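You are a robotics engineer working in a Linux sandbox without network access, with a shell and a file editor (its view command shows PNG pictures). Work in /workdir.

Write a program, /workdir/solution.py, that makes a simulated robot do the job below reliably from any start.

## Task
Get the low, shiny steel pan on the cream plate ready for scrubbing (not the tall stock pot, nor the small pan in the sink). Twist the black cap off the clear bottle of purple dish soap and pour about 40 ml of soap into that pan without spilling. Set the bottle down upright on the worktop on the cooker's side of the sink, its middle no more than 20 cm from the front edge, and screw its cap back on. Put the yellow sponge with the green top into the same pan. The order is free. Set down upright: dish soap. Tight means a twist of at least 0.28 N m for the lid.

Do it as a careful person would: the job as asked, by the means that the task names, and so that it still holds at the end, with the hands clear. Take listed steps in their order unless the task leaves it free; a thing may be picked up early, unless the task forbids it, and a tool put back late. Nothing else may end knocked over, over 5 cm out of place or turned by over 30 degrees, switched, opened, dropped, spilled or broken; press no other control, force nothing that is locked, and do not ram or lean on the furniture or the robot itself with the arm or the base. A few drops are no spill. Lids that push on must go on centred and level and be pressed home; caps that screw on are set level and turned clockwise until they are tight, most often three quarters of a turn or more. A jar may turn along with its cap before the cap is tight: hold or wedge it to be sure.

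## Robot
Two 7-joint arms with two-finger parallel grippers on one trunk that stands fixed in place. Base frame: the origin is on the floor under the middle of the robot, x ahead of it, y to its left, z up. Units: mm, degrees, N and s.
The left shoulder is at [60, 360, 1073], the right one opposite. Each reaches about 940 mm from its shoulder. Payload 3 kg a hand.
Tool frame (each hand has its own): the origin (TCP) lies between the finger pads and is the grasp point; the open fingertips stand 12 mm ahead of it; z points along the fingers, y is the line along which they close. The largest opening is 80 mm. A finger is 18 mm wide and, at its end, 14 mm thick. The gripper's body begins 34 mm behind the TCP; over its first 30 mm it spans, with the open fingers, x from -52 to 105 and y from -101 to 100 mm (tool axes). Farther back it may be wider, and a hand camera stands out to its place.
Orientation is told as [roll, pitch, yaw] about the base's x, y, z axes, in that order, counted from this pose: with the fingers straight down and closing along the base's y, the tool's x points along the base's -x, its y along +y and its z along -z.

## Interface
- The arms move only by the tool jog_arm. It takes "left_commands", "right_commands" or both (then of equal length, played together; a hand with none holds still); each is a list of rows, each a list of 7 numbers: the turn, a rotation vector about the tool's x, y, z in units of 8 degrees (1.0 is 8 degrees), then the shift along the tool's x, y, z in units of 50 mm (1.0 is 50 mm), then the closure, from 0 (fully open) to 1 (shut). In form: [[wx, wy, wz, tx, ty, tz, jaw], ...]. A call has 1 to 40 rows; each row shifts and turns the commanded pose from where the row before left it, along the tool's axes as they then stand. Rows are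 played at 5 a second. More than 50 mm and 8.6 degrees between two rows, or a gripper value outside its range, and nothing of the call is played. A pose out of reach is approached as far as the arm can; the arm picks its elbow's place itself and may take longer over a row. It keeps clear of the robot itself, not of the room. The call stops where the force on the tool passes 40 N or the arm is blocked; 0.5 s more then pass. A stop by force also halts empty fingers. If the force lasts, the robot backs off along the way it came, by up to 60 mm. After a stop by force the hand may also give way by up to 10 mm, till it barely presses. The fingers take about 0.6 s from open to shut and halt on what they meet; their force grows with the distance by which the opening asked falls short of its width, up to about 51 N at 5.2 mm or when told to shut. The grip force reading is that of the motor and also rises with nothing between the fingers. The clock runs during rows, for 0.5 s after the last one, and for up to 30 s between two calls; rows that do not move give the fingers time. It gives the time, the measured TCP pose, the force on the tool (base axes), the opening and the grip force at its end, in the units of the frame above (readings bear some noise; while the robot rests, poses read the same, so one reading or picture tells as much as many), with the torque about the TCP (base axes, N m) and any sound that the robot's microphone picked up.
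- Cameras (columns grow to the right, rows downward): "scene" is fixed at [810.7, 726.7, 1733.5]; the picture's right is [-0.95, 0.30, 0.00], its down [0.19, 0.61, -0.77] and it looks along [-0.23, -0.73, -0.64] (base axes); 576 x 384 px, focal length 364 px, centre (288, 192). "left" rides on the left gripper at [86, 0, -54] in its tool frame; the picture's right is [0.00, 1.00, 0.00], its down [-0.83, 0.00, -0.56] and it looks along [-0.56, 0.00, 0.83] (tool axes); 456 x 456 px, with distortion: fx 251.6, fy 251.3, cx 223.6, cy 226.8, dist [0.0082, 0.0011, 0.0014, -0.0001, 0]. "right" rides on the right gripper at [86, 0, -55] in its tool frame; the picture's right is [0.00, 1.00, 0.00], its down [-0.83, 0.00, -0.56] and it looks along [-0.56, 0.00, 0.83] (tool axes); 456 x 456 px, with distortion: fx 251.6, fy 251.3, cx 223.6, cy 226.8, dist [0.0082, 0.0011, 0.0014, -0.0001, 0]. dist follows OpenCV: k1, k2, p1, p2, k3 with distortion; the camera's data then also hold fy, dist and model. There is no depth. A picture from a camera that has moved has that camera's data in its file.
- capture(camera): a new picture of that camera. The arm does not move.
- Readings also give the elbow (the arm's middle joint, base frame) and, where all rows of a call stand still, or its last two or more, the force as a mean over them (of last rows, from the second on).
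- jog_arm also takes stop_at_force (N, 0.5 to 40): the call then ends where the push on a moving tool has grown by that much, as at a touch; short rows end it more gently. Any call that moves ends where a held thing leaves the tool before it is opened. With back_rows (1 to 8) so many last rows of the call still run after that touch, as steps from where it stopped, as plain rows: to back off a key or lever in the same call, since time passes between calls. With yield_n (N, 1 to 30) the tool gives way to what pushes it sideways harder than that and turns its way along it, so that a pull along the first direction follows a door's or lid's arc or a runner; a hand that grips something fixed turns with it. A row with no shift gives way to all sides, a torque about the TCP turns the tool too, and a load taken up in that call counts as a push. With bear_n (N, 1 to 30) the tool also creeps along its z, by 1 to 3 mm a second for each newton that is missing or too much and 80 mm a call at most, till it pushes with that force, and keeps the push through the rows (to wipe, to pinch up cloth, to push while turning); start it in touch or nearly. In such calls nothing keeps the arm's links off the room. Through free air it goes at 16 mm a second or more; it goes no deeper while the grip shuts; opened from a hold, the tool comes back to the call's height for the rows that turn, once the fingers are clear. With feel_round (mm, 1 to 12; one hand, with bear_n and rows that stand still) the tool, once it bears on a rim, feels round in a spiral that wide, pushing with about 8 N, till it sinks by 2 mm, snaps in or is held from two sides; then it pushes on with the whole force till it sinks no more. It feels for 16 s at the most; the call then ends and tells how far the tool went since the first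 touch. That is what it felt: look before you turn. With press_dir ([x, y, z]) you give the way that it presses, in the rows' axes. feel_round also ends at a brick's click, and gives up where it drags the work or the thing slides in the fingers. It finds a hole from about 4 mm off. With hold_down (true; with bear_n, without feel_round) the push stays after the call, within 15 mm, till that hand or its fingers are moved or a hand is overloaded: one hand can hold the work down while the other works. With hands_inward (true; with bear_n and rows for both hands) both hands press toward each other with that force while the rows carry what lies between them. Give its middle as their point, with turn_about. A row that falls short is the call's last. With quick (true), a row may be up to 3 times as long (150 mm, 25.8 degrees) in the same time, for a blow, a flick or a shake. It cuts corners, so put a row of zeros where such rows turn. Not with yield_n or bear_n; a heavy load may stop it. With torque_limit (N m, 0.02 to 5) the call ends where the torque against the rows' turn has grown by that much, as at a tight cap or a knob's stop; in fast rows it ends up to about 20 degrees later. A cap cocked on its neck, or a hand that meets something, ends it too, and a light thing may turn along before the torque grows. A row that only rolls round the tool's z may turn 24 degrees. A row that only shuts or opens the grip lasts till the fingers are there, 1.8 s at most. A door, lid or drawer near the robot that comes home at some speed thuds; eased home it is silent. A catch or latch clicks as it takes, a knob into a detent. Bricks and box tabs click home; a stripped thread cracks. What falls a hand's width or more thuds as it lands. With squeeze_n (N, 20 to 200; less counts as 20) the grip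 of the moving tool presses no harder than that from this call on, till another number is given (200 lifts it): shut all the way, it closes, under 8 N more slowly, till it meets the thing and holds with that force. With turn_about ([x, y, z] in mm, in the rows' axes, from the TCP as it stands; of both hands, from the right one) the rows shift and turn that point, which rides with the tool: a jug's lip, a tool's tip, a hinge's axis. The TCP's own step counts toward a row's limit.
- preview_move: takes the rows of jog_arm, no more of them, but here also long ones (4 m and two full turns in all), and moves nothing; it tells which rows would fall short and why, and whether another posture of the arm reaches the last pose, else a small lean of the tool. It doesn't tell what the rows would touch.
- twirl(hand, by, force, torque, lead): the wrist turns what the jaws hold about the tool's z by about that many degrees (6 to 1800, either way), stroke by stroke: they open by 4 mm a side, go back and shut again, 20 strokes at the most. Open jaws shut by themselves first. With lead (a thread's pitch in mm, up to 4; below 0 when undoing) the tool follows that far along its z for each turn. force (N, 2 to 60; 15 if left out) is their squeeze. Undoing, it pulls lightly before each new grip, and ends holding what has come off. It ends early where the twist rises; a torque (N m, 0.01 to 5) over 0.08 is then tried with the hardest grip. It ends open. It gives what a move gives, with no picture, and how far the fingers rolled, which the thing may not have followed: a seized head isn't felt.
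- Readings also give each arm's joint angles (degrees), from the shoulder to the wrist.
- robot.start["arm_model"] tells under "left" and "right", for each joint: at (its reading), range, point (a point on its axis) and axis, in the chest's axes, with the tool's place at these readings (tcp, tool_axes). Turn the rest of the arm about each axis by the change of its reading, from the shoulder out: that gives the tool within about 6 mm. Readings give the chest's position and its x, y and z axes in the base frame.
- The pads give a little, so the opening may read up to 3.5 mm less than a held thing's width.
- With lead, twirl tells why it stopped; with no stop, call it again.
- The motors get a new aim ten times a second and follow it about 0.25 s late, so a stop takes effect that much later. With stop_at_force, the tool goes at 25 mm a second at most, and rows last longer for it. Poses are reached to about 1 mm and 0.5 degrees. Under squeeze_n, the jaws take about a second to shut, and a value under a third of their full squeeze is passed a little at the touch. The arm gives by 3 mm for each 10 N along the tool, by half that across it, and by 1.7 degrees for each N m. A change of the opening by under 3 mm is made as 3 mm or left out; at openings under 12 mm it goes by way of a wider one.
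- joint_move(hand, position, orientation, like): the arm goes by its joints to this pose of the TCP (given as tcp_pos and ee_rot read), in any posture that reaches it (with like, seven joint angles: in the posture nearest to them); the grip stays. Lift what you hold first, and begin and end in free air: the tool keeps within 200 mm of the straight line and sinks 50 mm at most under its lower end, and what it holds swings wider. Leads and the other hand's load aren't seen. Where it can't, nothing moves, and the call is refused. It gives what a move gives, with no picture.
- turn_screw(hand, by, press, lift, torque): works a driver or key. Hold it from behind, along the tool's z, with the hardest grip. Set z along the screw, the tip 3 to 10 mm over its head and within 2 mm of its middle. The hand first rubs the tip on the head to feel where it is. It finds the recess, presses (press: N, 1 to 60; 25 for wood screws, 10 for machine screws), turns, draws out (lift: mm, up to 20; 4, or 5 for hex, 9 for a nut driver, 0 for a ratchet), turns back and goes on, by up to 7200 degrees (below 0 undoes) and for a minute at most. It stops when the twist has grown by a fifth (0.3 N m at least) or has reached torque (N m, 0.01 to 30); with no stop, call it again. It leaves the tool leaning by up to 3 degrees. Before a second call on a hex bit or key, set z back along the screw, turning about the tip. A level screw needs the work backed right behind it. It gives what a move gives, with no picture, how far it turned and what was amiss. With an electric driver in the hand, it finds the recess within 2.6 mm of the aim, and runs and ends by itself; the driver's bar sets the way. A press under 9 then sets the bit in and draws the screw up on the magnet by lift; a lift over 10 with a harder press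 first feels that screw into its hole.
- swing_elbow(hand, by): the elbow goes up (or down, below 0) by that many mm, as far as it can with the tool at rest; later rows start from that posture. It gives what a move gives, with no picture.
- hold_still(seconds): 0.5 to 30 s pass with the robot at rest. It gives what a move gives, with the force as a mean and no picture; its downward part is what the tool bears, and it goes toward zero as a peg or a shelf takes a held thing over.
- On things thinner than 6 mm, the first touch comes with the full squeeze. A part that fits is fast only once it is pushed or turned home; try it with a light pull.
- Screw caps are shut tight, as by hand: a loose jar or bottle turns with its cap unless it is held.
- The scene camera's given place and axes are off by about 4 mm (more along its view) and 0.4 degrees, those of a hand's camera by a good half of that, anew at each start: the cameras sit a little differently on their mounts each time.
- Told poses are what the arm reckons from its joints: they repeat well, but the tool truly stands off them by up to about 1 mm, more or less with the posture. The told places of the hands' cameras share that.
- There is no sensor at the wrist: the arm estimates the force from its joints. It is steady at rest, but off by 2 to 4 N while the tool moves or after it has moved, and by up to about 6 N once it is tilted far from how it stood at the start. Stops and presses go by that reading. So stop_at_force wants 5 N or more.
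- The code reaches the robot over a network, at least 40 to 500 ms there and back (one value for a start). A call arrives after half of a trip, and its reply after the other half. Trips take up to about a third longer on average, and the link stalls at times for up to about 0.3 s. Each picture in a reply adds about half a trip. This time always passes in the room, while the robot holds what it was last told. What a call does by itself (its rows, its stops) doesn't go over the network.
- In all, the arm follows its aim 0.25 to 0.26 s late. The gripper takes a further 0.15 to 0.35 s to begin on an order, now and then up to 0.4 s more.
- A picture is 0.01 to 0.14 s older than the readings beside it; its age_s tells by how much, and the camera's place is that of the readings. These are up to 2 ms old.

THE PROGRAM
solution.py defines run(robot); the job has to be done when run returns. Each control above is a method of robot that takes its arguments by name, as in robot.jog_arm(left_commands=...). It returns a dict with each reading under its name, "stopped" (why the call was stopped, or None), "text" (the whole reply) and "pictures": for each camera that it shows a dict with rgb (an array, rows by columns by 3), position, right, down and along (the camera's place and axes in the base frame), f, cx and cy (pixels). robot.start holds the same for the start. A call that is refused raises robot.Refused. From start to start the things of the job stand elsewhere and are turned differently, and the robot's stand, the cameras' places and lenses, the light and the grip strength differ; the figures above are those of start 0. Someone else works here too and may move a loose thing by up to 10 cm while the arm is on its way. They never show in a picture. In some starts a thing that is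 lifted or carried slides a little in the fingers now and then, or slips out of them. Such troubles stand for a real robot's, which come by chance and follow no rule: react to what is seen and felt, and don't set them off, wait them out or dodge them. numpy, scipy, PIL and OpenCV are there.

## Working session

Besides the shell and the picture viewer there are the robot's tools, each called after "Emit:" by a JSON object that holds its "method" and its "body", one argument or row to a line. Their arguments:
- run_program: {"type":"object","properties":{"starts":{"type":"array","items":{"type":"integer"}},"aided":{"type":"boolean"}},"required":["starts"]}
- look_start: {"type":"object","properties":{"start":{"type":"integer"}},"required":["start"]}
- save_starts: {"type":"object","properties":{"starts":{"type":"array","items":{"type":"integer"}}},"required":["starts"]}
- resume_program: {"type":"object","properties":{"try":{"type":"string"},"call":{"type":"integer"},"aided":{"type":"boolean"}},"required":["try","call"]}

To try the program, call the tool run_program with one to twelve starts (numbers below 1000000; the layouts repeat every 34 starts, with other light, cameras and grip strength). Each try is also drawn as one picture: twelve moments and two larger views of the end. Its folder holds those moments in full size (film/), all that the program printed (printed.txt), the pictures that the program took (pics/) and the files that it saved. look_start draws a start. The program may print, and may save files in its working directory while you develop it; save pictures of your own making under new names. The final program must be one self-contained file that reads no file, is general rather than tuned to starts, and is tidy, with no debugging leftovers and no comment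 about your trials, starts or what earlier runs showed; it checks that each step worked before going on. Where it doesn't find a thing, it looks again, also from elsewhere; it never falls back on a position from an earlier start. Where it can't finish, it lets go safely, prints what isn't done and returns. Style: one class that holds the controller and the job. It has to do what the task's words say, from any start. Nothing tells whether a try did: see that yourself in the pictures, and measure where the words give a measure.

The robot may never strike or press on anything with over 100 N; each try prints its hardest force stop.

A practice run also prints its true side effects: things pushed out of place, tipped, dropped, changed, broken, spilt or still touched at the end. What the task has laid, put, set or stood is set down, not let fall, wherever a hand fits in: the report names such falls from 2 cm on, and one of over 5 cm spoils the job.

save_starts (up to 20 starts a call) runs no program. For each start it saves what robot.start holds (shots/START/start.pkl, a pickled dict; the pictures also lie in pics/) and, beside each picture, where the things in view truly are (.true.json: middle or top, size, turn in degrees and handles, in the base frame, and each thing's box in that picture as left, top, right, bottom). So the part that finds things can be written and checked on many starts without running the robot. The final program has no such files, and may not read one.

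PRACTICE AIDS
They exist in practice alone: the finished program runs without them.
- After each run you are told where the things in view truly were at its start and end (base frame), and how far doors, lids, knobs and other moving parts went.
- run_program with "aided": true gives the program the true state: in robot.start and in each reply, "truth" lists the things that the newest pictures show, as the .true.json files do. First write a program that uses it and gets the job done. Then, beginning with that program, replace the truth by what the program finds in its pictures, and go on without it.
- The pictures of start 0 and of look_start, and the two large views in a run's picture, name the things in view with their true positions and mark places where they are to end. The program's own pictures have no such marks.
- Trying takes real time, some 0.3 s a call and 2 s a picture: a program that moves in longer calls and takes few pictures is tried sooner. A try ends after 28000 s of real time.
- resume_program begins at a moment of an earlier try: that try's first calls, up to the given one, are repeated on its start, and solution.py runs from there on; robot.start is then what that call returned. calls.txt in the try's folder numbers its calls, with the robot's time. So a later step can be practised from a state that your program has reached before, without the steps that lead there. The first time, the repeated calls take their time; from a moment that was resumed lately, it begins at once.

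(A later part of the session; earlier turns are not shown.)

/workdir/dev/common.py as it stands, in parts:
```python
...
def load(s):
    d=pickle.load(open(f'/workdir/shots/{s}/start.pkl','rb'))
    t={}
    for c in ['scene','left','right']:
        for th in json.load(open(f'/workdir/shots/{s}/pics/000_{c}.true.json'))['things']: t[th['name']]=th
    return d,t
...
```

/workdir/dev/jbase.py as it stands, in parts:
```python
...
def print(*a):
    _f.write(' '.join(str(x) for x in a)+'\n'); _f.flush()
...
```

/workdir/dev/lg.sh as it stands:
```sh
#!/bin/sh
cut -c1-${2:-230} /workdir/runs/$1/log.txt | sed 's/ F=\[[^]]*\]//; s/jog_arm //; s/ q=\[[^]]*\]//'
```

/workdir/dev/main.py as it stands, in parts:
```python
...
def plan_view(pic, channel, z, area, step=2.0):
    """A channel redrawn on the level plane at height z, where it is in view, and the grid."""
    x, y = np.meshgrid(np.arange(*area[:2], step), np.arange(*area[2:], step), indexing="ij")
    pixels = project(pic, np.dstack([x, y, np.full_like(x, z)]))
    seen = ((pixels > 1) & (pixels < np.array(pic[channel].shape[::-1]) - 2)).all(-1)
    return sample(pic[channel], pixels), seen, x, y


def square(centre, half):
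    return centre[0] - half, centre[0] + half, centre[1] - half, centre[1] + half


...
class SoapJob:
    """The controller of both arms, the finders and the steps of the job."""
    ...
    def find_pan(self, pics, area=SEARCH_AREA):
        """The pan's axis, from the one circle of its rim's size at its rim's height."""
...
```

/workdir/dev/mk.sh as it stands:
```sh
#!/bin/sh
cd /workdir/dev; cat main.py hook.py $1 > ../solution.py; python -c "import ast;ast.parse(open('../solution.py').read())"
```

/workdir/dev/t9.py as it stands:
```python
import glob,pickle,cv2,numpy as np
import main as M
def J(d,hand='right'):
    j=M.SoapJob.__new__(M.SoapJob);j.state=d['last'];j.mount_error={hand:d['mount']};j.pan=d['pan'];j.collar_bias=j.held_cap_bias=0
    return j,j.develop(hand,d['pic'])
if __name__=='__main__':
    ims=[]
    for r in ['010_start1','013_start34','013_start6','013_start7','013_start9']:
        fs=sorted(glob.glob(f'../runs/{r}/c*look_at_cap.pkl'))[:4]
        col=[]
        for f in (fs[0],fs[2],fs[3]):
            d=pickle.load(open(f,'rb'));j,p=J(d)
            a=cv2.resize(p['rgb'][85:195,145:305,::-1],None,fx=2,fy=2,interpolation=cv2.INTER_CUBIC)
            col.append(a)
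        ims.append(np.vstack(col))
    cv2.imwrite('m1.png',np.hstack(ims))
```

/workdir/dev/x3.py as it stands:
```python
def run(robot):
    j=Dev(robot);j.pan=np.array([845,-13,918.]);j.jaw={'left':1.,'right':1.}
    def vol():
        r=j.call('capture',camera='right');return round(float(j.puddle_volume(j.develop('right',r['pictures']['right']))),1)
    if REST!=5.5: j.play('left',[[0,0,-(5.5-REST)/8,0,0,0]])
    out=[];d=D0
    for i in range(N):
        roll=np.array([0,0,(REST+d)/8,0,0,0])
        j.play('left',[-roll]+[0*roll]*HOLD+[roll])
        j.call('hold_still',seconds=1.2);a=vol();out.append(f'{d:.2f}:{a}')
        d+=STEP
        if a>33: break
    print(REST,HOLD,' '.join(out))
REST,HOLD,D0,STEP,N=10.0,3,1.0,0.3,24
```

Emit:
{"method": "resume_program", "body": {
  "try": "015_start20",
  "call": 40
}}

```text
start 20: the program ran to its end; ended at 161 s after 43 calls; force stops 0; side effects: dish soap tipped; dish soap is still touched; dish soap/cap is still touched; picture: runs/017_start20/film.png
truly, at the start (base frame, mm): dish soap bottle middle [622.0, -272.0, 1051.0], turned 78.0 degrees; steel pan middle [845.0, -13.0, 956.0], turned -90.0 degrees; sink bench top [610.0, 30.0, 900.0], turned -90.0 degrees; sponge middle [534.0, 185.0, 916.0]; lid middle [622.0, -272.0, 1189.0], turned 78.0 degrees
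truly, at the end (base frame, mm): dish soap bottle middle [701.0, -41.0, 1075.0], turned 104.0 degrees; steel pan middle [845.0, -13.0, 956.0], turned -90.0 degrees; sponge middle [534.0, 185.0, 916.0]; lid middle [816.0, -163.0, 1119.0], turned 176.0 degrees; spoon middle [675.0, -60.0, 904.0], turned -70.0 degrees; mug middle [941.0, -241.0, 953.0], turned -18.0 degrees; spoon middle [778.0, -200.0, 904.0], turned -28.0 degrees; dinner plate middle [843.0, -16.0, 912.0], turned -90.0 degrees; stock pot middle [860.0, 278.0, 1047.0], turned -46.0 degrees; dinner plate middle [845.0, 252.0, 919.0], turned -90.0 degrees; dinner plate middle [845.0, 252.0, 912.0], turned -90.0 degrees; cold tap middle [963.0, -500.0, 1052.0], turned to 0.0 degrees (shut 0.0, open 90.0); sink window lock middle [1106.0, -329.0, 1295.0], turned to 0.0 degrees (shut 0.0, open 90.0)
truly, parts that move: cold tap turns from 0 (shut) to 90 (open) degrees: 0 at the start, 0 to 0 on the way, 0 at the end; sink window lock turns from 0 (shut) to 90 (open) degrees: 0 at the start, 0 to 0 on the way, 0 at the end
10.0 3 1.00:0.1 1.30:0.5 1.60:1.3 1.90:2.3 2.20:4.0 2.50:5.3 2.80:5.5 3.10:11.9 3.40:11.9 3.70:17.1 4.00:19.9 4.30:24.8 4.60:29.2 4.90:33.2
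```

```bash
cd /workdir/dev; sed -i 's/^REST,HOLD.*/REST,HOLD,D0,STEP,N=10.0,2,2.0,0.35,24/' x3.py; sh mk.sh x3.py
```

```text
(no output)
```

Emit:
{"method": "resume_program", "body": {
  "try": "015_start20",
  "call": 40
}}

```text
start 20: the program ran to its end; ended at 168 s after 52 calls; force stops 0; side effects: dish soap tipped; dish soap is still touched; dish soap/cap is still touched; picture: runs/018_start20/film.png
truly, at the start (base frame, mm): dish soap bottle middle [622.0, -272.0, 1051.0], turned 78.0 degrees; steel pan middle [845.0, -13.0, 956.0], turned -90.0 degrees; sink bench top [610.0, 30.0, 900.0], turned -90.0 degrees; sponge middle [534.0, 185.0, 916.0]; lid middle [622.0, -272.0, 1189.0], turned 78.0 degrees
truly, at the end (base frame, mm): dish soap bottle middle [701.0, -43.0, 1075.0], turned 104.0 degrees; steel pan middle [845.0, -13.0, 956.0], turned -90.0 degrees; sponge middle [534.0, 185.0, 916.0]; lid middle [816.0, -163.0, 1119.0], turned 176.0 degrees; spoon middle [675.0, -60.0, 904.0], turned -70.0 degrees; mug middle [941.0, -241.0, 953.0], turned -18.0 degrees; spoon middle [778.0, -200.0, 904.0], turned -28.0 degrees; dinner plate middle [843.0, -16.0, 912.0], turned -90.0 degrees; stock pot middle [860.0, 278.0, 1047.0], turned -46.0 degrees; dinner plate middle [845.0, 252.0, 919.0], turned -90.0 degrees; dinner plate middle [845.0, 252.0, 912.0], turned -90.0 degrees; cold tap middle [963.0, -500.0, 1052.0], turned to 0.0 degrees (shut 0.0, open 90.0); sink window lock middle [1106.0, -329.0, 1295.0], turned to 0.0 degrees (shut 0.0, open 90.0)
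truly, parts that move: cold tap turns from 0 (shut) to 90 (open) degrees: 0 at the start, 0 to 0 on the way, 0 at the end; sink window lock turns from 0 (shut) to 90 (open) degrees: 0 at the start, 0 to 0 on the way, 0 at the end
10.0 2 2.00:0.0 2.35:0.0 2.70:0.0 3.05:0.2 3.40:1.4 3.75:2.2 4.10:2.8 4.45:5.4 4.80:7.8 5.15:11.1 5.50:14.6 5.85:15.0 6.20:15.2 6.55:24.6 6.90:24.7 7.25:30.8 7.60:33.9
```

```bash
cd /workdir/dev; cat > t13.py <<'E'
from t9 import *
import re,sys
M.SoapJob.note=lambda s,*a:0
def rounds(r):
    k=None;dry=None;out=[];last=None
    for l in open(f'../runs/{r}/log.txt'):
        m=re.match(r'\[\d+\] (\w+) capture right #(\d+)',l)
        if m and m[1]=='watch_pan' and dry is None: dry=int(m[2])
        if m and m[1]=='dip': last=int(m[2])
        if 'GONE' in l and last: out.append((dry,last,float(l.split()[1])));last=None
    return out
def pic(r,k):
    d=pickle.load(open(glob.glob(f'../runs/{r}/c{k:03d}*.pkl')[0],'rb'));return J(d)
if __name__=='__main__':
  res=[];ims=[]
  for r in sorted(x.split('/')[-1] for g in sys.argv[1:] for x in glob.glob(f'../runs/{g}_*')):
    for dry,last,V in rounds(r):
        j,p0=pic(r,dry);_,p=pic(r,last);pan=j.find_pan([p0],M.square(j.pan,240))
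        if pan is None: pan=j.pan;print('no pan',r)
        A=M.square(pan,100);g=lambda p,c:M.plan_view(p,c,M.PAN_FLOOR+2,A,1.)[0]
        pu,seen,x,y=M.plan_view(p,'purple',M.PAN_FLOOR+2,A,1.);rad=np.hypot(x-pan[0],y-pan[1])
        d0=np.median(g(p0,'purple')[rad<70]);core=np.percentile(pu[rad<65],95)
        li=g(p,'light');l0=np.median(li[(pu>d0+.6*(core-d0))&(rad<70)]) if core>d0+.15 else 0
        def area(w):
            n,lab=cv2.connectedComponents(np.uint8(w&(rad<82)))
            if n<2: return 0,w
            c=np.bincount(lab.ravel())[1:];return c.max()*2.3/1000,lab==c.argmax()+1
        a1,w1=area(pu>d0+max(.18,.58*(core-d0)))
        a2,w2=area(pu>d0+.07)
        a3,w3=area((pu>d0+max(.18,.58*(core-d0)))|((pu>d0+.04)&(li>l0+.45)))
        res.append((V,r,a1,a2,a3,(x-pan[0])[w1].mean(),(y-pan[1])[w1].mean(),*(pan-j.pan)[:2]))
        ims.append((V,np.uint8(np.dstack([w1,w2,w3]))*255))
  for t in sorted(res): print(f'{t[0]:5.1f} {t[1]:12s}',' '.join(f'{v:6.1f}' for v in t[2:]))
E
python t13.py 014 015
```

```text
 -0.1 014_start11     0.0    0.5    0.8  -85.6   69.8    4.0    2.0
  2.2 014_start12     2.5    3.7    2.5    3.2   -1.2    2.0    4.0
 29.8 014_start9     32.4   38.8   32.4    1.8    0.1    0.0    6.0
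 30.1 014_start7     30.6   37.1   30.6    2.9    6.0    2.0    2.0
 30.9 014_start12    30.1   35.9   30.1    4.0    5.6    2.0    4.0
 31.1 014_start10    30.7   36.7   30.7   -6.9    3.5   10.0    6.0
 33.0 014_start6     33.6   39.5   33.6   -2.2    2.4    8.0    6.0
 33.7 014_start11    33.1   39.6   33.1    1.2    7.8    4.0    2.0
 43.2 015_start20    39.0   45.9   39.2    0.7   10.0    4.0    4.0
 44.6 014_start7     37.7   45.1   37.7   -2.0    5.3    2.0    2.0
 46.6 015_start17    37.3   44.0   37.3    1.8   12.8    2.0   -2.0
 48.6 014_start9     37.3   43.6   37.3   -0.3   -0.0    0.0    6.0
 49.8 015_start15    40.1   46.9   40.2    0.9    8.6    4.0    2.0
 51.9 015_start21    42.3   48.0   42.3   -2.6    7.4    4.0    2.0
 52.5 015_start18    39.1   45.7   39.1    0.7   10.9   -2.0   -4.0
 58.1 015_start19    41.4   47.5   41.4   -1.2    5.6    4.0    6.0
 59.9 014_start12    41.9   46.2   41.9   -1.4    6.6    2.0    4.0
 63.1 015_start16    37.1   44.4   37.1    2.5   13.7    4.0   -4.0
 67.0 015_start13    37.8   44.5   37.8    0.6   13.7    6.0   -4.0
```

```bash
cd /workdir/dev; ./lg.sh 015_start17 170 | grep -v "truth lid\|capture" | tail -9; for s in 15 18; do ./lg.sh 015_start$s 150 | grep -v "truth lid\|capture" | grep -B3 -A14 "left the tool" | cut -c1-130| grep -v "^--" | head -14; done; for s in 13 15 16 17 18 19 20 21; do echo $s $(./lg.sh 015_start$s | grep -E "^ +pan |truth steel" | tr -s ' ' | head -3) $(./lg.sh 015_start$s | grep -A3 "capture left" | grep -E "truth sponge" | tail -2|head -1) ; done
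```

```text
[98] pick_sponge l t=233.6 p=[620.2, 193.7, 995.2] r=[0.1, -12.0, -155.9] o=42.9  
          truth sponge [587.0, 181.0, 983.0] None None
       holds [0.09 0.13 0.12 0.12 0.1  0.08 0.16 0.12 0.13]
[100] lower_sponge l t=238.6 p=[871.3, -4.5, 1090.9] r=[-0.2, 32.8, 155.7] o=42.9  
[101] lower_sponge l t=240.3 p=[882.8, -8.8, 1026.5] r=[0.1, 34.0, 155.9] o=42.9  
[102] lower_sponge l t=244.2 p=[882.6, -8.9, 983.5] r=[-0.6, 33.9, 155.5] o=42.9  
          truth sponge [867.0, 0.0, 953.0] None None
[104] lower_sponge l t=246.1 p=[882.4, -8.7, 983.2] r=[-0.8, 33.8, 155.4] o=71.0  
[105] lower_sponge l t=247.8 p=[880.8, -6.9, 1060.9] r=[0.8, 34.2, 156.2] o=71.0  
13 pan 788.00 40.00 0.56 truth steel pan [795.0, 37.0, 956.0] -90.00 2 pan 794.00 36.00 0.35 truth sponge [759.0, 54.0, 951.0] None None
15 pan 790.00 34.00 0.54 truth steel pan [795.0, 37.0, 956.0] -90.00 2 pan 794.00 36.00 0.33 truth sponge [763.0, 45.0, 951.0] None None
16 pan 840.00 -10.00 0.52 truth steel pan [845.0, -13.0, 956.0] -90.00 2 pan 844.00 -14.00 0.35 truth sponge [817.0, 0.0, 953.0] None None
17 pan 890.00 -12.00 0.48 truth steel pan [895.0, -13.0, 956.0] -90.00 2 pan 892.00 -14.00 0.43 truth sponge [587.0, 181.0, 983.0] None None
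18 pan 846.00 90.00 0.52 truth steel pan [845.0, 87.0, 956.0] -90.00 2 pan 844.00 86.00 0.35 truth sponge [819.0, 100.0, 952.0] None None
19 pan 792.00 82.00 0.60 truth steel pan [795.0, 87.0, 956.0] -90.00 2 pan 796.00 88.00 0.33 truth sponge [763.0, 93.0, 951.0] None None
20 pan 842.00 -16.00 0.60 truth steel pan [845.0, -13.0, 956.0] -90.00 2 pan 846.00 -12.00 0.28 truth sponge [818.0, -3.0, 952.0] None None
21 pan 842.00 86.00 0.65 truth steel pan [845.0, 87.0, 956.0] -90.00 2 pan 846.00 88.00 0.34 truth sponge [811.0, 97.0, 950.0] None None
```

```bash
cd /workdir; ls; ls dev; wc dev/main.py; cat dev/mk.sh; cat dev/hook.py
```

```text
dev
pics
runs
shots
solution.py
start0
base.py
c.png
common.py
crop.py
e1.py
e2.py
e3.py
e4.py
e5.py
e6.py
e7.py
ed.py
hook.py
jbase.py
kin.py
lg.sh
m1.png
m2.png
main.py
main_v1.py
mk.sh
mont.py
op.sh
pv.py
r.py
sm.sh
t1.py
t10.py
t11.py
t12.py
t13.py
t2.py
t3.py
t4.py
t5.py
t6.py
t7.py
t8.py
t9.py
tab.py
v.py
vis.py
x1.py
x2.py
x3.py
  806  4869 41337 dev/main.py
#!/bin/sh
cd /workdir/dev; cat main.py hook.py $1 > ../solution.py; python -c "import ast;ast.parse(open('../solution.py').read())"


# ---- dev only
import re as _re, traceback as _tb
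np.set_printoptions(precision=2,suppress=True,linewidth=200)
_log=open('log.txt','w')
def _p(*a): _log.write(' '.join(f'{x:.2f}' if isinstance(x,(float,np.floating)) else str(x) for x in a)+'\n');_log.flush()
class Dev(SoapJob):
    n=0;k=0;truth={};prev={}
    def note(s,*a): _p('      ',*a)
    def call(s,c,**k):
        import sys
        f=sys._getframe(1)
        while f.f_code.co_name in('play','move','reach','shift','grip','look','change_posture','twirl'): f=f.f_back
        r=SoapJob.call(s,c,**k);s.n+=1
        for t in r.get('truth') or []: s.truth[t['name']]=t
        h=k.get('hand') or k.get('camera') or ('right' if 'right_commands' in k else 'left');st=s.state
        heard=_re.findall(r'heard: (.*)',r['text'])
        if c=='capture':
            s.k+=1;_p(f'[{s.n}] {f.f_code.co_name} capture {h} #{s.k}')
            import pickle;pickle.dump(dict(pic=dict(r['pictures'][h]),truth=dict(s.truth),last={a:b for a,b in st.items() if a not in('pictures','truth','text')},mount=s.mount_error[h],pan=s.pan,bottle=s.bottle),open(f'c{s.k:03d}_{h}_{f.f_code.co_name}.pkl','wb'))
        elif c!='hold_still': _p(f"[{s.n}] {f.f_code.co_name} {c} {h[0]} t={st['time_s']} p={st[h+'_tcp_pos']} r={st[h+'_ee_rot']} F={st[h+'_force']} o={st[h+'_opening']} q={np.round(st[h+'_joint angles']).astype(int)}",'!! '+str(r['stopped'])[:200] if r['stopped'] else '','HEARD '+str(heard) if heard else '')
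        if c=='twirl': _p('      ',_re.findall(r'(fingers rolled.*|strokes.*)',r['text']))
        if c=='capture' or r['stopped']:
            for n,t in s.truth.items():
                if n not in('dish soap bottle','lid','sponge','steel pan'): continue
                v=(t.get('centre'),t.get('yaw'),t.get('tilt'))
                if v!=s.prev.get(n): s.prev[n]=v;_p('          truth',n,*v)
        return r
def run(robot):
    job=Dev(robot)
    try: job.work()
    except Exception as e:
        _p(_tb.format_exc());print('FAILED',repr(e)[:300])
    print('t',job.state['time_s'],'calls',job.n,'pics',job.k)
```

```bash
cd /workdir; sed -n 1,420p dev/main.py
```

```text
"""Get the steel pan ready for scrubbing: dose dish soap, recap the bottle, lay the sponge in.

The right hand carries the bottle by its cap to a spot beside the sink and works the cap.
The left hand holds the bottle from the side, pours, and at the end fetches the sponge.
Things are found by fitting their outlines to the hand cameras' pictures.
Units are mm, degrees, N, s and ml, in the base frame.
"""
import warnings

import cv2
import numpy as np
from scipy.ndimage import gaussian_filter1d, map_coordinates
from scipy.optimize import minimize
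from scipy.spatial.transform import Rotation

UP = np.array([0.0, 0.0, 1.0])
FINGERS_DOWN = np.diag([-1.0, 1.0, -1.0])
ROLL_SENSE = {"left": -1, "right": 1}       # how a roll about the tool's z turns the last joint
LEFT_SHOULDER = np.array([60.0, 360.0, 0.0])

WORKTOP = 900.0
SEARCH_AREA = (330, 1100, -560, 640)        # x from, x to, y from, y to
PAN_FLOOR, PAN_RIM = WORKTOP + 18, WORKTOP + 101
PAN_RADIUS = 99.0

BOTTLE_HALF_AXES = (48.7, 29.6)             # of the oval cavity
BOTTLE_WIDTH = 59.0                         # as the jaws read it
COLLAR, CAP_MIDDLE, MOUTH = 270.0, 289.0, 303.0     # heights above the bottle's foot
CAP_RADIUS = 17.0
CAP_GRIP = CAP_MIDDLE + 2                   # right TCP above the foot, holding the shut cap
BOTTLE_YAW = -75.0                          # of its long axis, which the left hand comes along
CAP_YAW = BOTTLE_YAW + 90
GRIP_HEIGHT, GRIP_SETBACK = 148.0, 16.0     # left TCP above the foot and short of the axis
THREAD_LEAD, CAP_TORQUE = 4.0, 0.42
SPONGE_PINCH = 42.0                         # the jaws' opening on the 60 mm wide foam

DOSE = 40.0
ML_PER_MM = np.pi * BOTTLE_HALF_AXES[0] * BOTTLE_HALF_AXES[1] / 1000
PUDDLE_DEPTH = 2.3                          # the soap spreads on steel at this thickness
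DIP_REST = 5.5                              # between dips the bottle rests so far short of running out
BRIM_LEVELS, BRIM_TILTS = (24, 41, 51.5, 75), (98, 96, 94, 90)  # tilt at which a fill runs out


def heading(yaw):
    return np.array([np.cos(np.radians(yaw)), np.sin(np.radians(yaw)), 0.0])


def turn(axis, angle):
    return Rotation.from_rotvec(np.multiply(axis, angle), degrees=True).as_matrix()


def hand_axes(yaw, lean=0.0, roll=0.0):
    """Fingers down and leaning toward the heading yaw, the camera on the other side; then rolled."""
    return turn(UP, yaw) @ turn([0, 1, 0], -lean) @ FINGERS_DOWN @ turn(UP, roll)


def wrap(angle, period=360):
    return (angle + period / 2) % period - period / 2


def at_height(point, z):
    return np.array([point[0], point[1], z], float)


def oval(centre, a, b=None, yaw=0.0):
    t = np.linspace(0, 2 * np.pi, 40, endpoint=False)[:, None]
    return centre + a * np.cos(t) * heading(yaw) + (b or a) * np.sin(t) * heading(yaw + 90)


def project(pic, points):
    rays = np.asarray(points, float) - pic["position"]
    depth = np.maximum(rays @ pic["along"], 1e-3)
    x, y = rays @ pic["right"] / depth, rays @ pic["down"] / depth
    k1, k2, p1, p2, k3 = pic.get("dist", (0, 0, 0, 0, 0))
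    r2 = np.minimum(x * x + y * y, 4)
    gain = 1 + r2 * (k1 + r2 * (k2 + r2 * k3))
    u = x * gain + 2 * p1 * x * y + p2 * (r2 + 2 * x * x)
    v = y * gain + 2 * p2 * x * y + p1 * (r2 + 2 * y * y)
    return np.stack([pic["f"] * u + pic["cx"], pic.get("fy", pic["f"]) * v + pic["cy"]], -1)


def sample(image, pixels):
    return map_coordinates(image, [pixels[..., 1], pixels[..., 0]], order=1, mode="nearest")


def plan_view(pic, channel, z, area, step=2.0):
    """A channel redrawn on the level plane at height z, where it is in view, and the grid."""
    x, y = np.meshgrid(np.arange(*area[:2], step), np.arange(*area[2:], step), indexing="ij")
    pixels = project(pic, np.dstack([x, y, np.full_like(x, z)]))
    seen = ((pixels > 1) & (pixels < np.array(pic[channel].shape[::-1]) - 2)).all(-1)
    return sample(pic[channel], pixels), seen, x, y


def square(centre, half):
    return centre[0] - half, centre[0] + half, centre[1] - half, centre[1] + half


def outline(pic, points, count=90):
    """Evenly spaced pixels, with outward normals, round the picture of a convex body."""
    hull = cv2.convexHull(project(pic, points).astype(np.float32))[:, 0].astype(float)
    edges = np.roll(hull, -1, 0) - hull
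    lengths = np.hypot(*edges.T) + 1e-9
    ends = np.cumsum(lengths)
    marks = (np.arange(count) + 0.5) / count * ends[-1]
    i = np.searchsorted(ends, marks)
    along = edges[i] / lengths[i, None]
    return hull[i] + along * (marks - ends[i] + lengths[i])[:, None], along[:, ::-1] * [1, -1]


def contrast(image, pixels, normals, scale, reach=1.0):
    """How much higher the image is just inside an outline than outside, from -1 to 1."""
    rise = sample(image, pixels - reach * normals) - sample(image, pixels + reach * normals)
    return np.tanh(rise / scale)


def climb(score, seeds, steps, keep=3):
    """The highest score reached from the best few seeds: (parameters, score)."""
    fits = [minimize(lambda x: -score(x), seed, method="Nelder-Mead",
                     options={"initial_simplex": np.vstack([seed, seed + np.diag(steps)]),
                              "xatol": 0.03, "fatol": 1e-3})
            for seed in sorted(np.array(seeds, float), key=score)[-keep:]]
    best = min(fits, key=lambda fit: fit.fun)
    return best.x, -best.fun


def grid(half, step):
    marks = np.arange(-half, half + step / 2, step)
    return [np.array([x, y]) for x in marks for y in marks]


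class SoapJob:
    """The controller of both arms, the finders and the steps of the job."""

    def __init__(self, robot):
        self.robot = robot
        self.state = robot.start
        self.jaw = {"left": 0.0, "right": 0.0}
        self.mount_error = {"left": np.zeros(3), "right": np.zeros(3)}
        self.calibrated = False
        self.pan = self.spot = self.sponge = self.bottle = self.full_level = None
        self.collar_bias = self.shut_cap_height = 0.0
        self.cap_as_taken = None
        self.side_axes = np.column_stack([-UP, np.cross(heading(BOTTLE_YAW), -UP), heading(BOTTLE_YAW)])
        self.grip_opening = BOTTLE_WIDTH

    # ---------------------------------------------------------------- controller

    def call(self, control, **arguments):
        reply = getattr(self.robot, control)(**arguments)
        if "left_tcp_pos" in reply:
            self.state = reply
        return reply

    def note(self, *words):
        pass

    def pose(self, hand):
        axes = Rotation.from_euler("xyz", self.state[hand + "_ee_rot"], degrees=True).as_matrix()
        return np.array(self.state[hand + "_tcp_pos"], float), axes @ FINGERS_DOWN

    def opening(self, hand):
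        return self.state[hand + "_opening"]

    def play(self, hand, rows, **options):
        """Play rows of six numbers with the present grip; returns why it stopped, or None."""
        rows = [[*map(float, row), self.jaw[hand]] for row in rows]
        for first in range(0, len(rows), 40):
            reply = self.call("jog_arm", **{hand + "_commands": rows[first:first + 40]}, **options)
            if reply["stopped"]:
                return reply["stopped"]
        return None

    def move(self, hand, *waypoints, step=35.0, **options):
        """Go straight through (place, axes) waypoints, rolling the way that the wrist has room."""
        place, axes = self.pose(hand)
        wrist, sense = self.state[hand + "_joint angles"][6], ROLL_SENSE[hand]
        rows = []
        for goal, goal_axes in waypoints:
            normal = np.cross(axes[:, 2], goal_axes[:, 2])
            swing = np.degrees(np.arctan2(np.linalg.norm(normal), axes[:, 2] @ goal_axes[:, 2]))
            normal /= np.linalg.norm(normal) + 1e-12
            rest = (turn(normal, swing) @ axes).T @ goal_axes
            roll = np.degrees(np.arctan2(rest[1, 0], rest[0, 0]))
            roll = sense * (wrap(wrist + sense * roll + 45) - 45 - wrist)
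            wrist += sense * roll
            count = int(max(np.linalg.norm(goal - place) / step, np.hypot(swing, roll) / 7.5)) + 1
            start_axes = axes
            for share in np.arange(1, count + 1) / count:
                next_axes = turn(normal, swing * share) @ start_axes @ turn(UP, roll * share)
                twist = Rotation.from_matrix(axes.T @ next_axes).as_rotvec(degrees=True)
                rows.append([*twist / 8, *axes.T @ (goal - place) / count / 50])
                axes = next_axes
            place = goal
        return self.play(hand, rows, **options)

    def reach(self, hand, *waypoints, **options):
        """A move through free air that has to arrive."""
        stopped = self.move(hand, *waypoints, **options)
        if np.linalg.norm(self.pose(hand)[0] - waypoints[-1][0]) > 10:
            raise RuntimeError(f"the {hand} hand did not arrive ({stopped or 'out of reach'})")

    def shift(self, hand, offset, **options):
        place, axes = self.pose(hand)
        return self.move(hand, (place + offset, axes), **options)

    def change_posture(self, hand, place, axes, like):
        with warnings.catch_warnings():
            warnings.simplefilter("ignore")     # Euler angles of a level hand are not unique
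            angles = Rotation.from_matrix(axes @ FINGERS_DOWN).as_euler("xyz", degrees=True)
        self.call("joint_move", hand=hand, position=place.tolist(), orientation=angles.tolist(),
                  like=[float(angle) for angle in like])

    def grip(self, hand, closure, **options):
        self.jaw[hand] = float(closure)
        self.play(hand, [[0] * 6], **options)
        return self.opening(hand)

    def look(self, hand):
        return self.develop(hand, self.call("capture", camera=hand)["pictures"][hand])

    def develop(self, hand, raw):
        """A picture with its colour channels, and its camera's place put right."""
        pic = dict(raw, **{key: np.array(raw[key], float) for key in ("position", "right", "down", "along")})
        pic["position"] -= self.pose(hand)[1] @ self.mount_error[hand]
        red, green, blue = cv2.split(cv2.GaussianBlur(np.float32(raw["rgb"]), (0, 0), 0.7))
        grey = (red + green + blue) / 3
        pic["light"] = np.log(grey + 12)
        pic["purple"] = (0.3 * red + 0.7 * blue - green) / (grey + 60)
        pic["green"] = (green - np.maximum(red, blue)) / (grey + 20)
        pic["yellow"] = (np.minimum(red, green) - blue) / (grey + 20)
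        return pic

    def search(self, name, finder, pics, hand):
        """Run a finder on the given pictures, then on new ones from several places."""
        side = 1 if hand == "left" else -1
        places = [(470, 190, 0), (540, 250, -25), (420, 120, 20), (500, 330, -45)]
        found = finder(pics)
        while found is None and places:
            x, y, yaw = places.pop(0)
            place, axes = self.pose(hand)
            self.move(hand, (at_height(place, max(place[2], 1300)), axes),
                      (np.array([x, side * y, 1360.0]), hand_axes(side * yaw)))
            found = finder([self.look(hand)])
        if found is None:
            raise RuntimeError(f"the {name} is nowhere to be seen")
        return found

    # ---------------------------------------------------------------- finders

    def find_pan(self, pics, area=SEARCH_AREA):
        """The pan's axis, from the one circle of its rim's size at its rim's height."""
        dx, dy = np.meshgrid(*[np.arange(-120.0, 121, 2)] * 2, indexing="ij")
        radius = np.hypot(dx, dy) + 1e-6
        rim = np.exp(-(radius - PAN_RADIUS) ** 2 / 8) - 0.6 * np.exp(-(radius - PAN_RADIUS - 10) ** 2 / 8)
        rim /= np.maximum(rim, 0).sum() * len(pics)
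        votes = 0
        for pic in pics:
            light, seen, x, y = plan_view(pic, "light", PAN_RIM, area)
            slopes = np.gradient(light)
            weight = seen / (np.hypot(*slopes) + 0.06)
            for slope, outward in zip(slopes, (dx / radius, dy / radius)):
                votes = votes + cv2.filter2D(slope * weight, -1, rim * outward, borderType=cv2.BORDER_CONSTANT)
        best = np.unravel_index(votes.argmax(), votes.shape)
        self.note("pan", x[best], y[best], votes[best])
        return np.array([x[best], y[best], PAN_FLOOR]) if votes[best] > 0.26 else None

    def find_spot(self, pics):
        """Where the bottle is to stand, from the worktop's front edge and the sink's near side."""
        def edge(area, axis):
            total = weight = 0
            for pic in pics:
                light, seen, _, _ = plan_view(pic, "light", WORKTOP, area)
                total = total + (np.clip(np.gradient(light, axis=axis), -0.15, 0.15) * seen).sum(1 - axis)
                weight = weight + seen.sum(1 - axis)
            profile = gaussian_filter1d(total / (weight + 30), 2)
            return area[2 * axis] + 2 * profile.argmax(), profile.max()

        x, y, _ = self.pan
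        front, front_strength = edge((x - 520, x - 150, y - 500, y + 300), 0)
        sink, sink_strength = edge((front + 120, front + 400, y - 600, y - 170), 1)
        self.note("edges", front, front_strength, sink, sink_strength)
        if min(front_strength, sink_strength) < 0.045:
            return None
        return np.array([front + 95, sink + 85, WORKTOP])

    @staticmethod
    def soap_outlines(pic, foot, yaw, level):
        """The outlines of all the soap in the upright bottle and of its surface."""
        floor = foot + 4 * UP
        surface = oval(floor + level * UP, *BOTTLE_HALF_AXES, yaw)
        bottom = oval(floor, *np.multiply(BOTTLE_HALF_AXES, 0.965), yaw)
        return outline(pic, np.vstack([surface, bottom])), outline(pic, surface)

    def find_soap(self, pics, area=SEARCH_AREA, peaks=3):
        """The bottle's foot and yaw, from the purple soap in it."""
        def score(fit):
            total = 0
            for pic in pics:
                whole, surface = self.soap_outlines(pic, at_height(fit, WORKTOP), fit[2], np.clip(fit[3], 35, 75))
                total += contrast(pic["purple"], *whole, 0.1).mean()
                total += np.abs(contrast(pic["purple"], *surface, 0.1)).mean() / 2
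            return total / len(pics) / 1.5

        blobs, seeds = 0, []
        for pic in pics:
            purple, seen, x, y = plan_view(pic, "purple", WORKTOP + 30, area, 4.0)
            blobs = blobs + seen * (cv2.GaussianBlur(purple, (0, 0), 4) - cv2.GaussianBlur(purple, (0, 0), 14))
        for _ in range(peaks):
            peak = np.unravel_index(blobs.argmax(), blobs.shape)
            seeds += [[x[peak] + dx, y[peak] + dy, yaw, 50] for dx, dy in grid(24, 8) for yaw in range(0, 180, 30)]
            blobs[np.hypot(x - x[peak], y - y[peak]) < 70] = -1
        fit, quality = climb(score, seeds, [3, 3, 8, 4], keep=8)
        self.note("soap", fit, quality)
        return (at_height(fit, WORKTOP), fit[2]) if quality > 0.33 else None

    def find_level(self, pic, foot):
        """The depth of the soap in the standing bottle, from a low side view."""
        def score(fit):
            whole, surface = self.soap_outlines(pic, foot + fit[0] * pic["right"] + fit[1] * UP, BOTTLE_YAW, fit[2])
            near = surface[1][:, 1] < -0.5
            return (contrast(pic["purple"], *whole, 0.4).mean()
                    + contrast(pic["light"], *surface, 0.4)[near].mean() / 2)

        seeds = [[*offset, level] for offset in grid(6, 3) for level in range(16, 80, 2)]
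        fit, quality = climb(score, seeds, [1, 1, 1], keep=5)
        self.note("level", fit, quality)
        return fit[2] if quality > 0.25 else None

    @staticmethod
    def cap_score(pic, middle, axes=np.eye(3)):
        """How well a black cylinder with a sheen on its top fits there."""
        rim = oval(np.zeros(3), CAP_RADIUS)
        top, bottom = middle + (rim + 16.5 * UP) @ axes.T, middle + (rim - 17 * UP) @ axes.T
        top_pixel, bottom_pixel = project(pic, [top.mean(0), bottom.mean(0)])
        downward = (bottom_pixel - top_pixel) / np.linalg.norm(bottom_pixel - top_pixel)
        whole, face = outline(pic, np.vstack([top, bottom])), outline(pic, top, 50)
        outer = contrast(pic["light"], *whole, 0.4, 1.3)
        wall = (whole[0] - top_pixel) @ downward > 0
        inner = contrast(pic["light"], *face, 0.4, 1.3)[face[1] @ downward > 0.2]
        return (inner.mean() - outer[wall].mean() + np.abs(outer[~wall]).mean() / 2) / 2.5

    def find_cap(self, pic, foot):
        """The middle of the cap on a bottle that stands about there."""
        seeds = [foot + [*offset, CAP_MIDDLE + dz] for offset in grid(24, 2) for dz in (-3, 3)]
        middle, quality = climb(lambda fit: self.cap_score(pic, fit), seeds, [1, 1, 2], keep=6)
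        self.note("cap", middle, quality)
        return middle if quality > 0.45 and abs(middle[2] - WORKTOP - CAP_MIDDLE) < 12 else None

    def find_held_cap(self, pic, known=None):
        """The cap's offset from the right TCP in the tool's axes and its pitch; the known ones if they still fit."""
        place, axes = self.pose("right")

        def score(fit):
            return self.cap_score(pic, place + axes @ fit[:3], axes @ turn([0, 1, 0], 180 + fit[3]))

        if known is None:
            seeds = [[x, 0, z, 0] for x, z in grid(7, 1)]
        else:
            seeds = [known + [x, 0, z + 4, pitch] for x, z in grid(12, 1.5) for pitch in range(-16, 17, 8)]
        fit, quality = climb(score, seeds, [1, 1, 1, 2], keep=6)
        self.note("held cap", fit, quality, known is not None and score(known))
        if known is not None and score(known) > max(quality - 0.1, 0.45):
            return known
        return fit if quality > 0.45 else None

    def find_collar(self, pic, foot):
        """The foot of the open bottle, from the dark ring under its neck."""
        def score(xy):
            pixels, normals = outline(pic, oval(at_height(xy, WORKTOP + COLLAR), 15.0))
            sides = np.minimum(*[sample(pic["light"], pixels + reach * normals) for reach in (-4, 4)])
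            return np.tanh((sides - sample(pic["light"], pixels)) / 0.4).mean()

        xy, quality = climb(score, [foot[:2] + offset for offset in grid(27, 1.5)], [1, 1])
        self.note("collar", xy, quality)
        return at_height(xy, WORKTOP) - self.collar_bias if quality > 0.35 else None

    def find_sponge(self, pics, area=SEARCH_AREA):
        """The middle of the sponge's top and the yaw of its long side."""
        found = []
        for pic in pics:
            green, seen, x, y = plan_view(pic, "green", WORKTOP + 30, area)
            count, labels = cv2.connectedComponents(np.uint8((green > 0.15) & seen))
            for label in np.flatnonzero(np.bincount(labels.ravel(), minlength=count)[1:] > 700) + 1:
                cells = np.column_stack([x[labels == label], y[labels == label]])
                middle, (length, width), yaw = cv2.minAreaRect(np.float32(cells))
                if length < width:
                    length, width, yaw = width, length, yaw + 90
                misfit = abs(length - 90) + abs(width - 60) + abs(4 * len(cells) - 5400) / 100
                found.append((misfit, middle, yaw))
        self.note("sponge", sorted(found)[:2])
        if not found or min(found)[0] > 40:
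            return None
        _, middle, yaw = min(found)
        return at_height(middle, WORKTOP + 32), yaw

    def sponge_in_pan(self, pic):
        green, seen, x, y = plan_view(pic, "green", PAN_FLOOR + 30, square(self.pan, 100), 1.0)
        yellow = plan_view(pic, "yellow", PAN_FLOOR + 30, square(self.pan, 100), 1.0)[0]
        inside = seen & (np.hypot(x - self.pan[0], y - self.pan[1]) < PAN_RADIUS - 8)
        self.note("in pan", (inside & (green > 0.15)).sum(), (inside & (yellow > 0.5)).sum())
        return (inside & ((green > 0.15) | (yellow > 0.5))).sum() > 2000

    def puddle_volume(self, pic):
        """The soap on the pan's floor, from its area."""
        purple, seen, x, y = plan_view(pic, "purple", PAN_FLOOR + 2, square(self.pan, 100), 1.0)
        radius = np.hypot(x - self.pan[0], y - self.pan[1])
        dry, core = np.percentile(purple[radius < 84], 10), np.percentile(purple[radius < 65], 95)
        wet = (purple > dry + max(0.18, 0.58 * (core - dry))) & seen & (radius < 86)
        count, labels = cv2.connectedComponents(np.uint8(wet))
        area = np.bincount(labels.ravel())[1:].max() if count > 1 else 0
        return area * PUDDLE_DEPTH / 1000

    # ---------------------------------------------------------------- the bottle and its cap

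    def survey(self):
        pics = [self.develop(hand, self.state["pictures"][hand]) for hand in ("left", "right")]
        self.pan = self.search("pan", self.find_pan, pics, "left")
        self.spot = self.search("worktop's edge", self.find_spot, pics, "right")
        self.sponge = self.search("sponge", self.find_sponge, pics, "left")
        self.bottle = self.search("bottle", self.find_soap, pics, "right")
```

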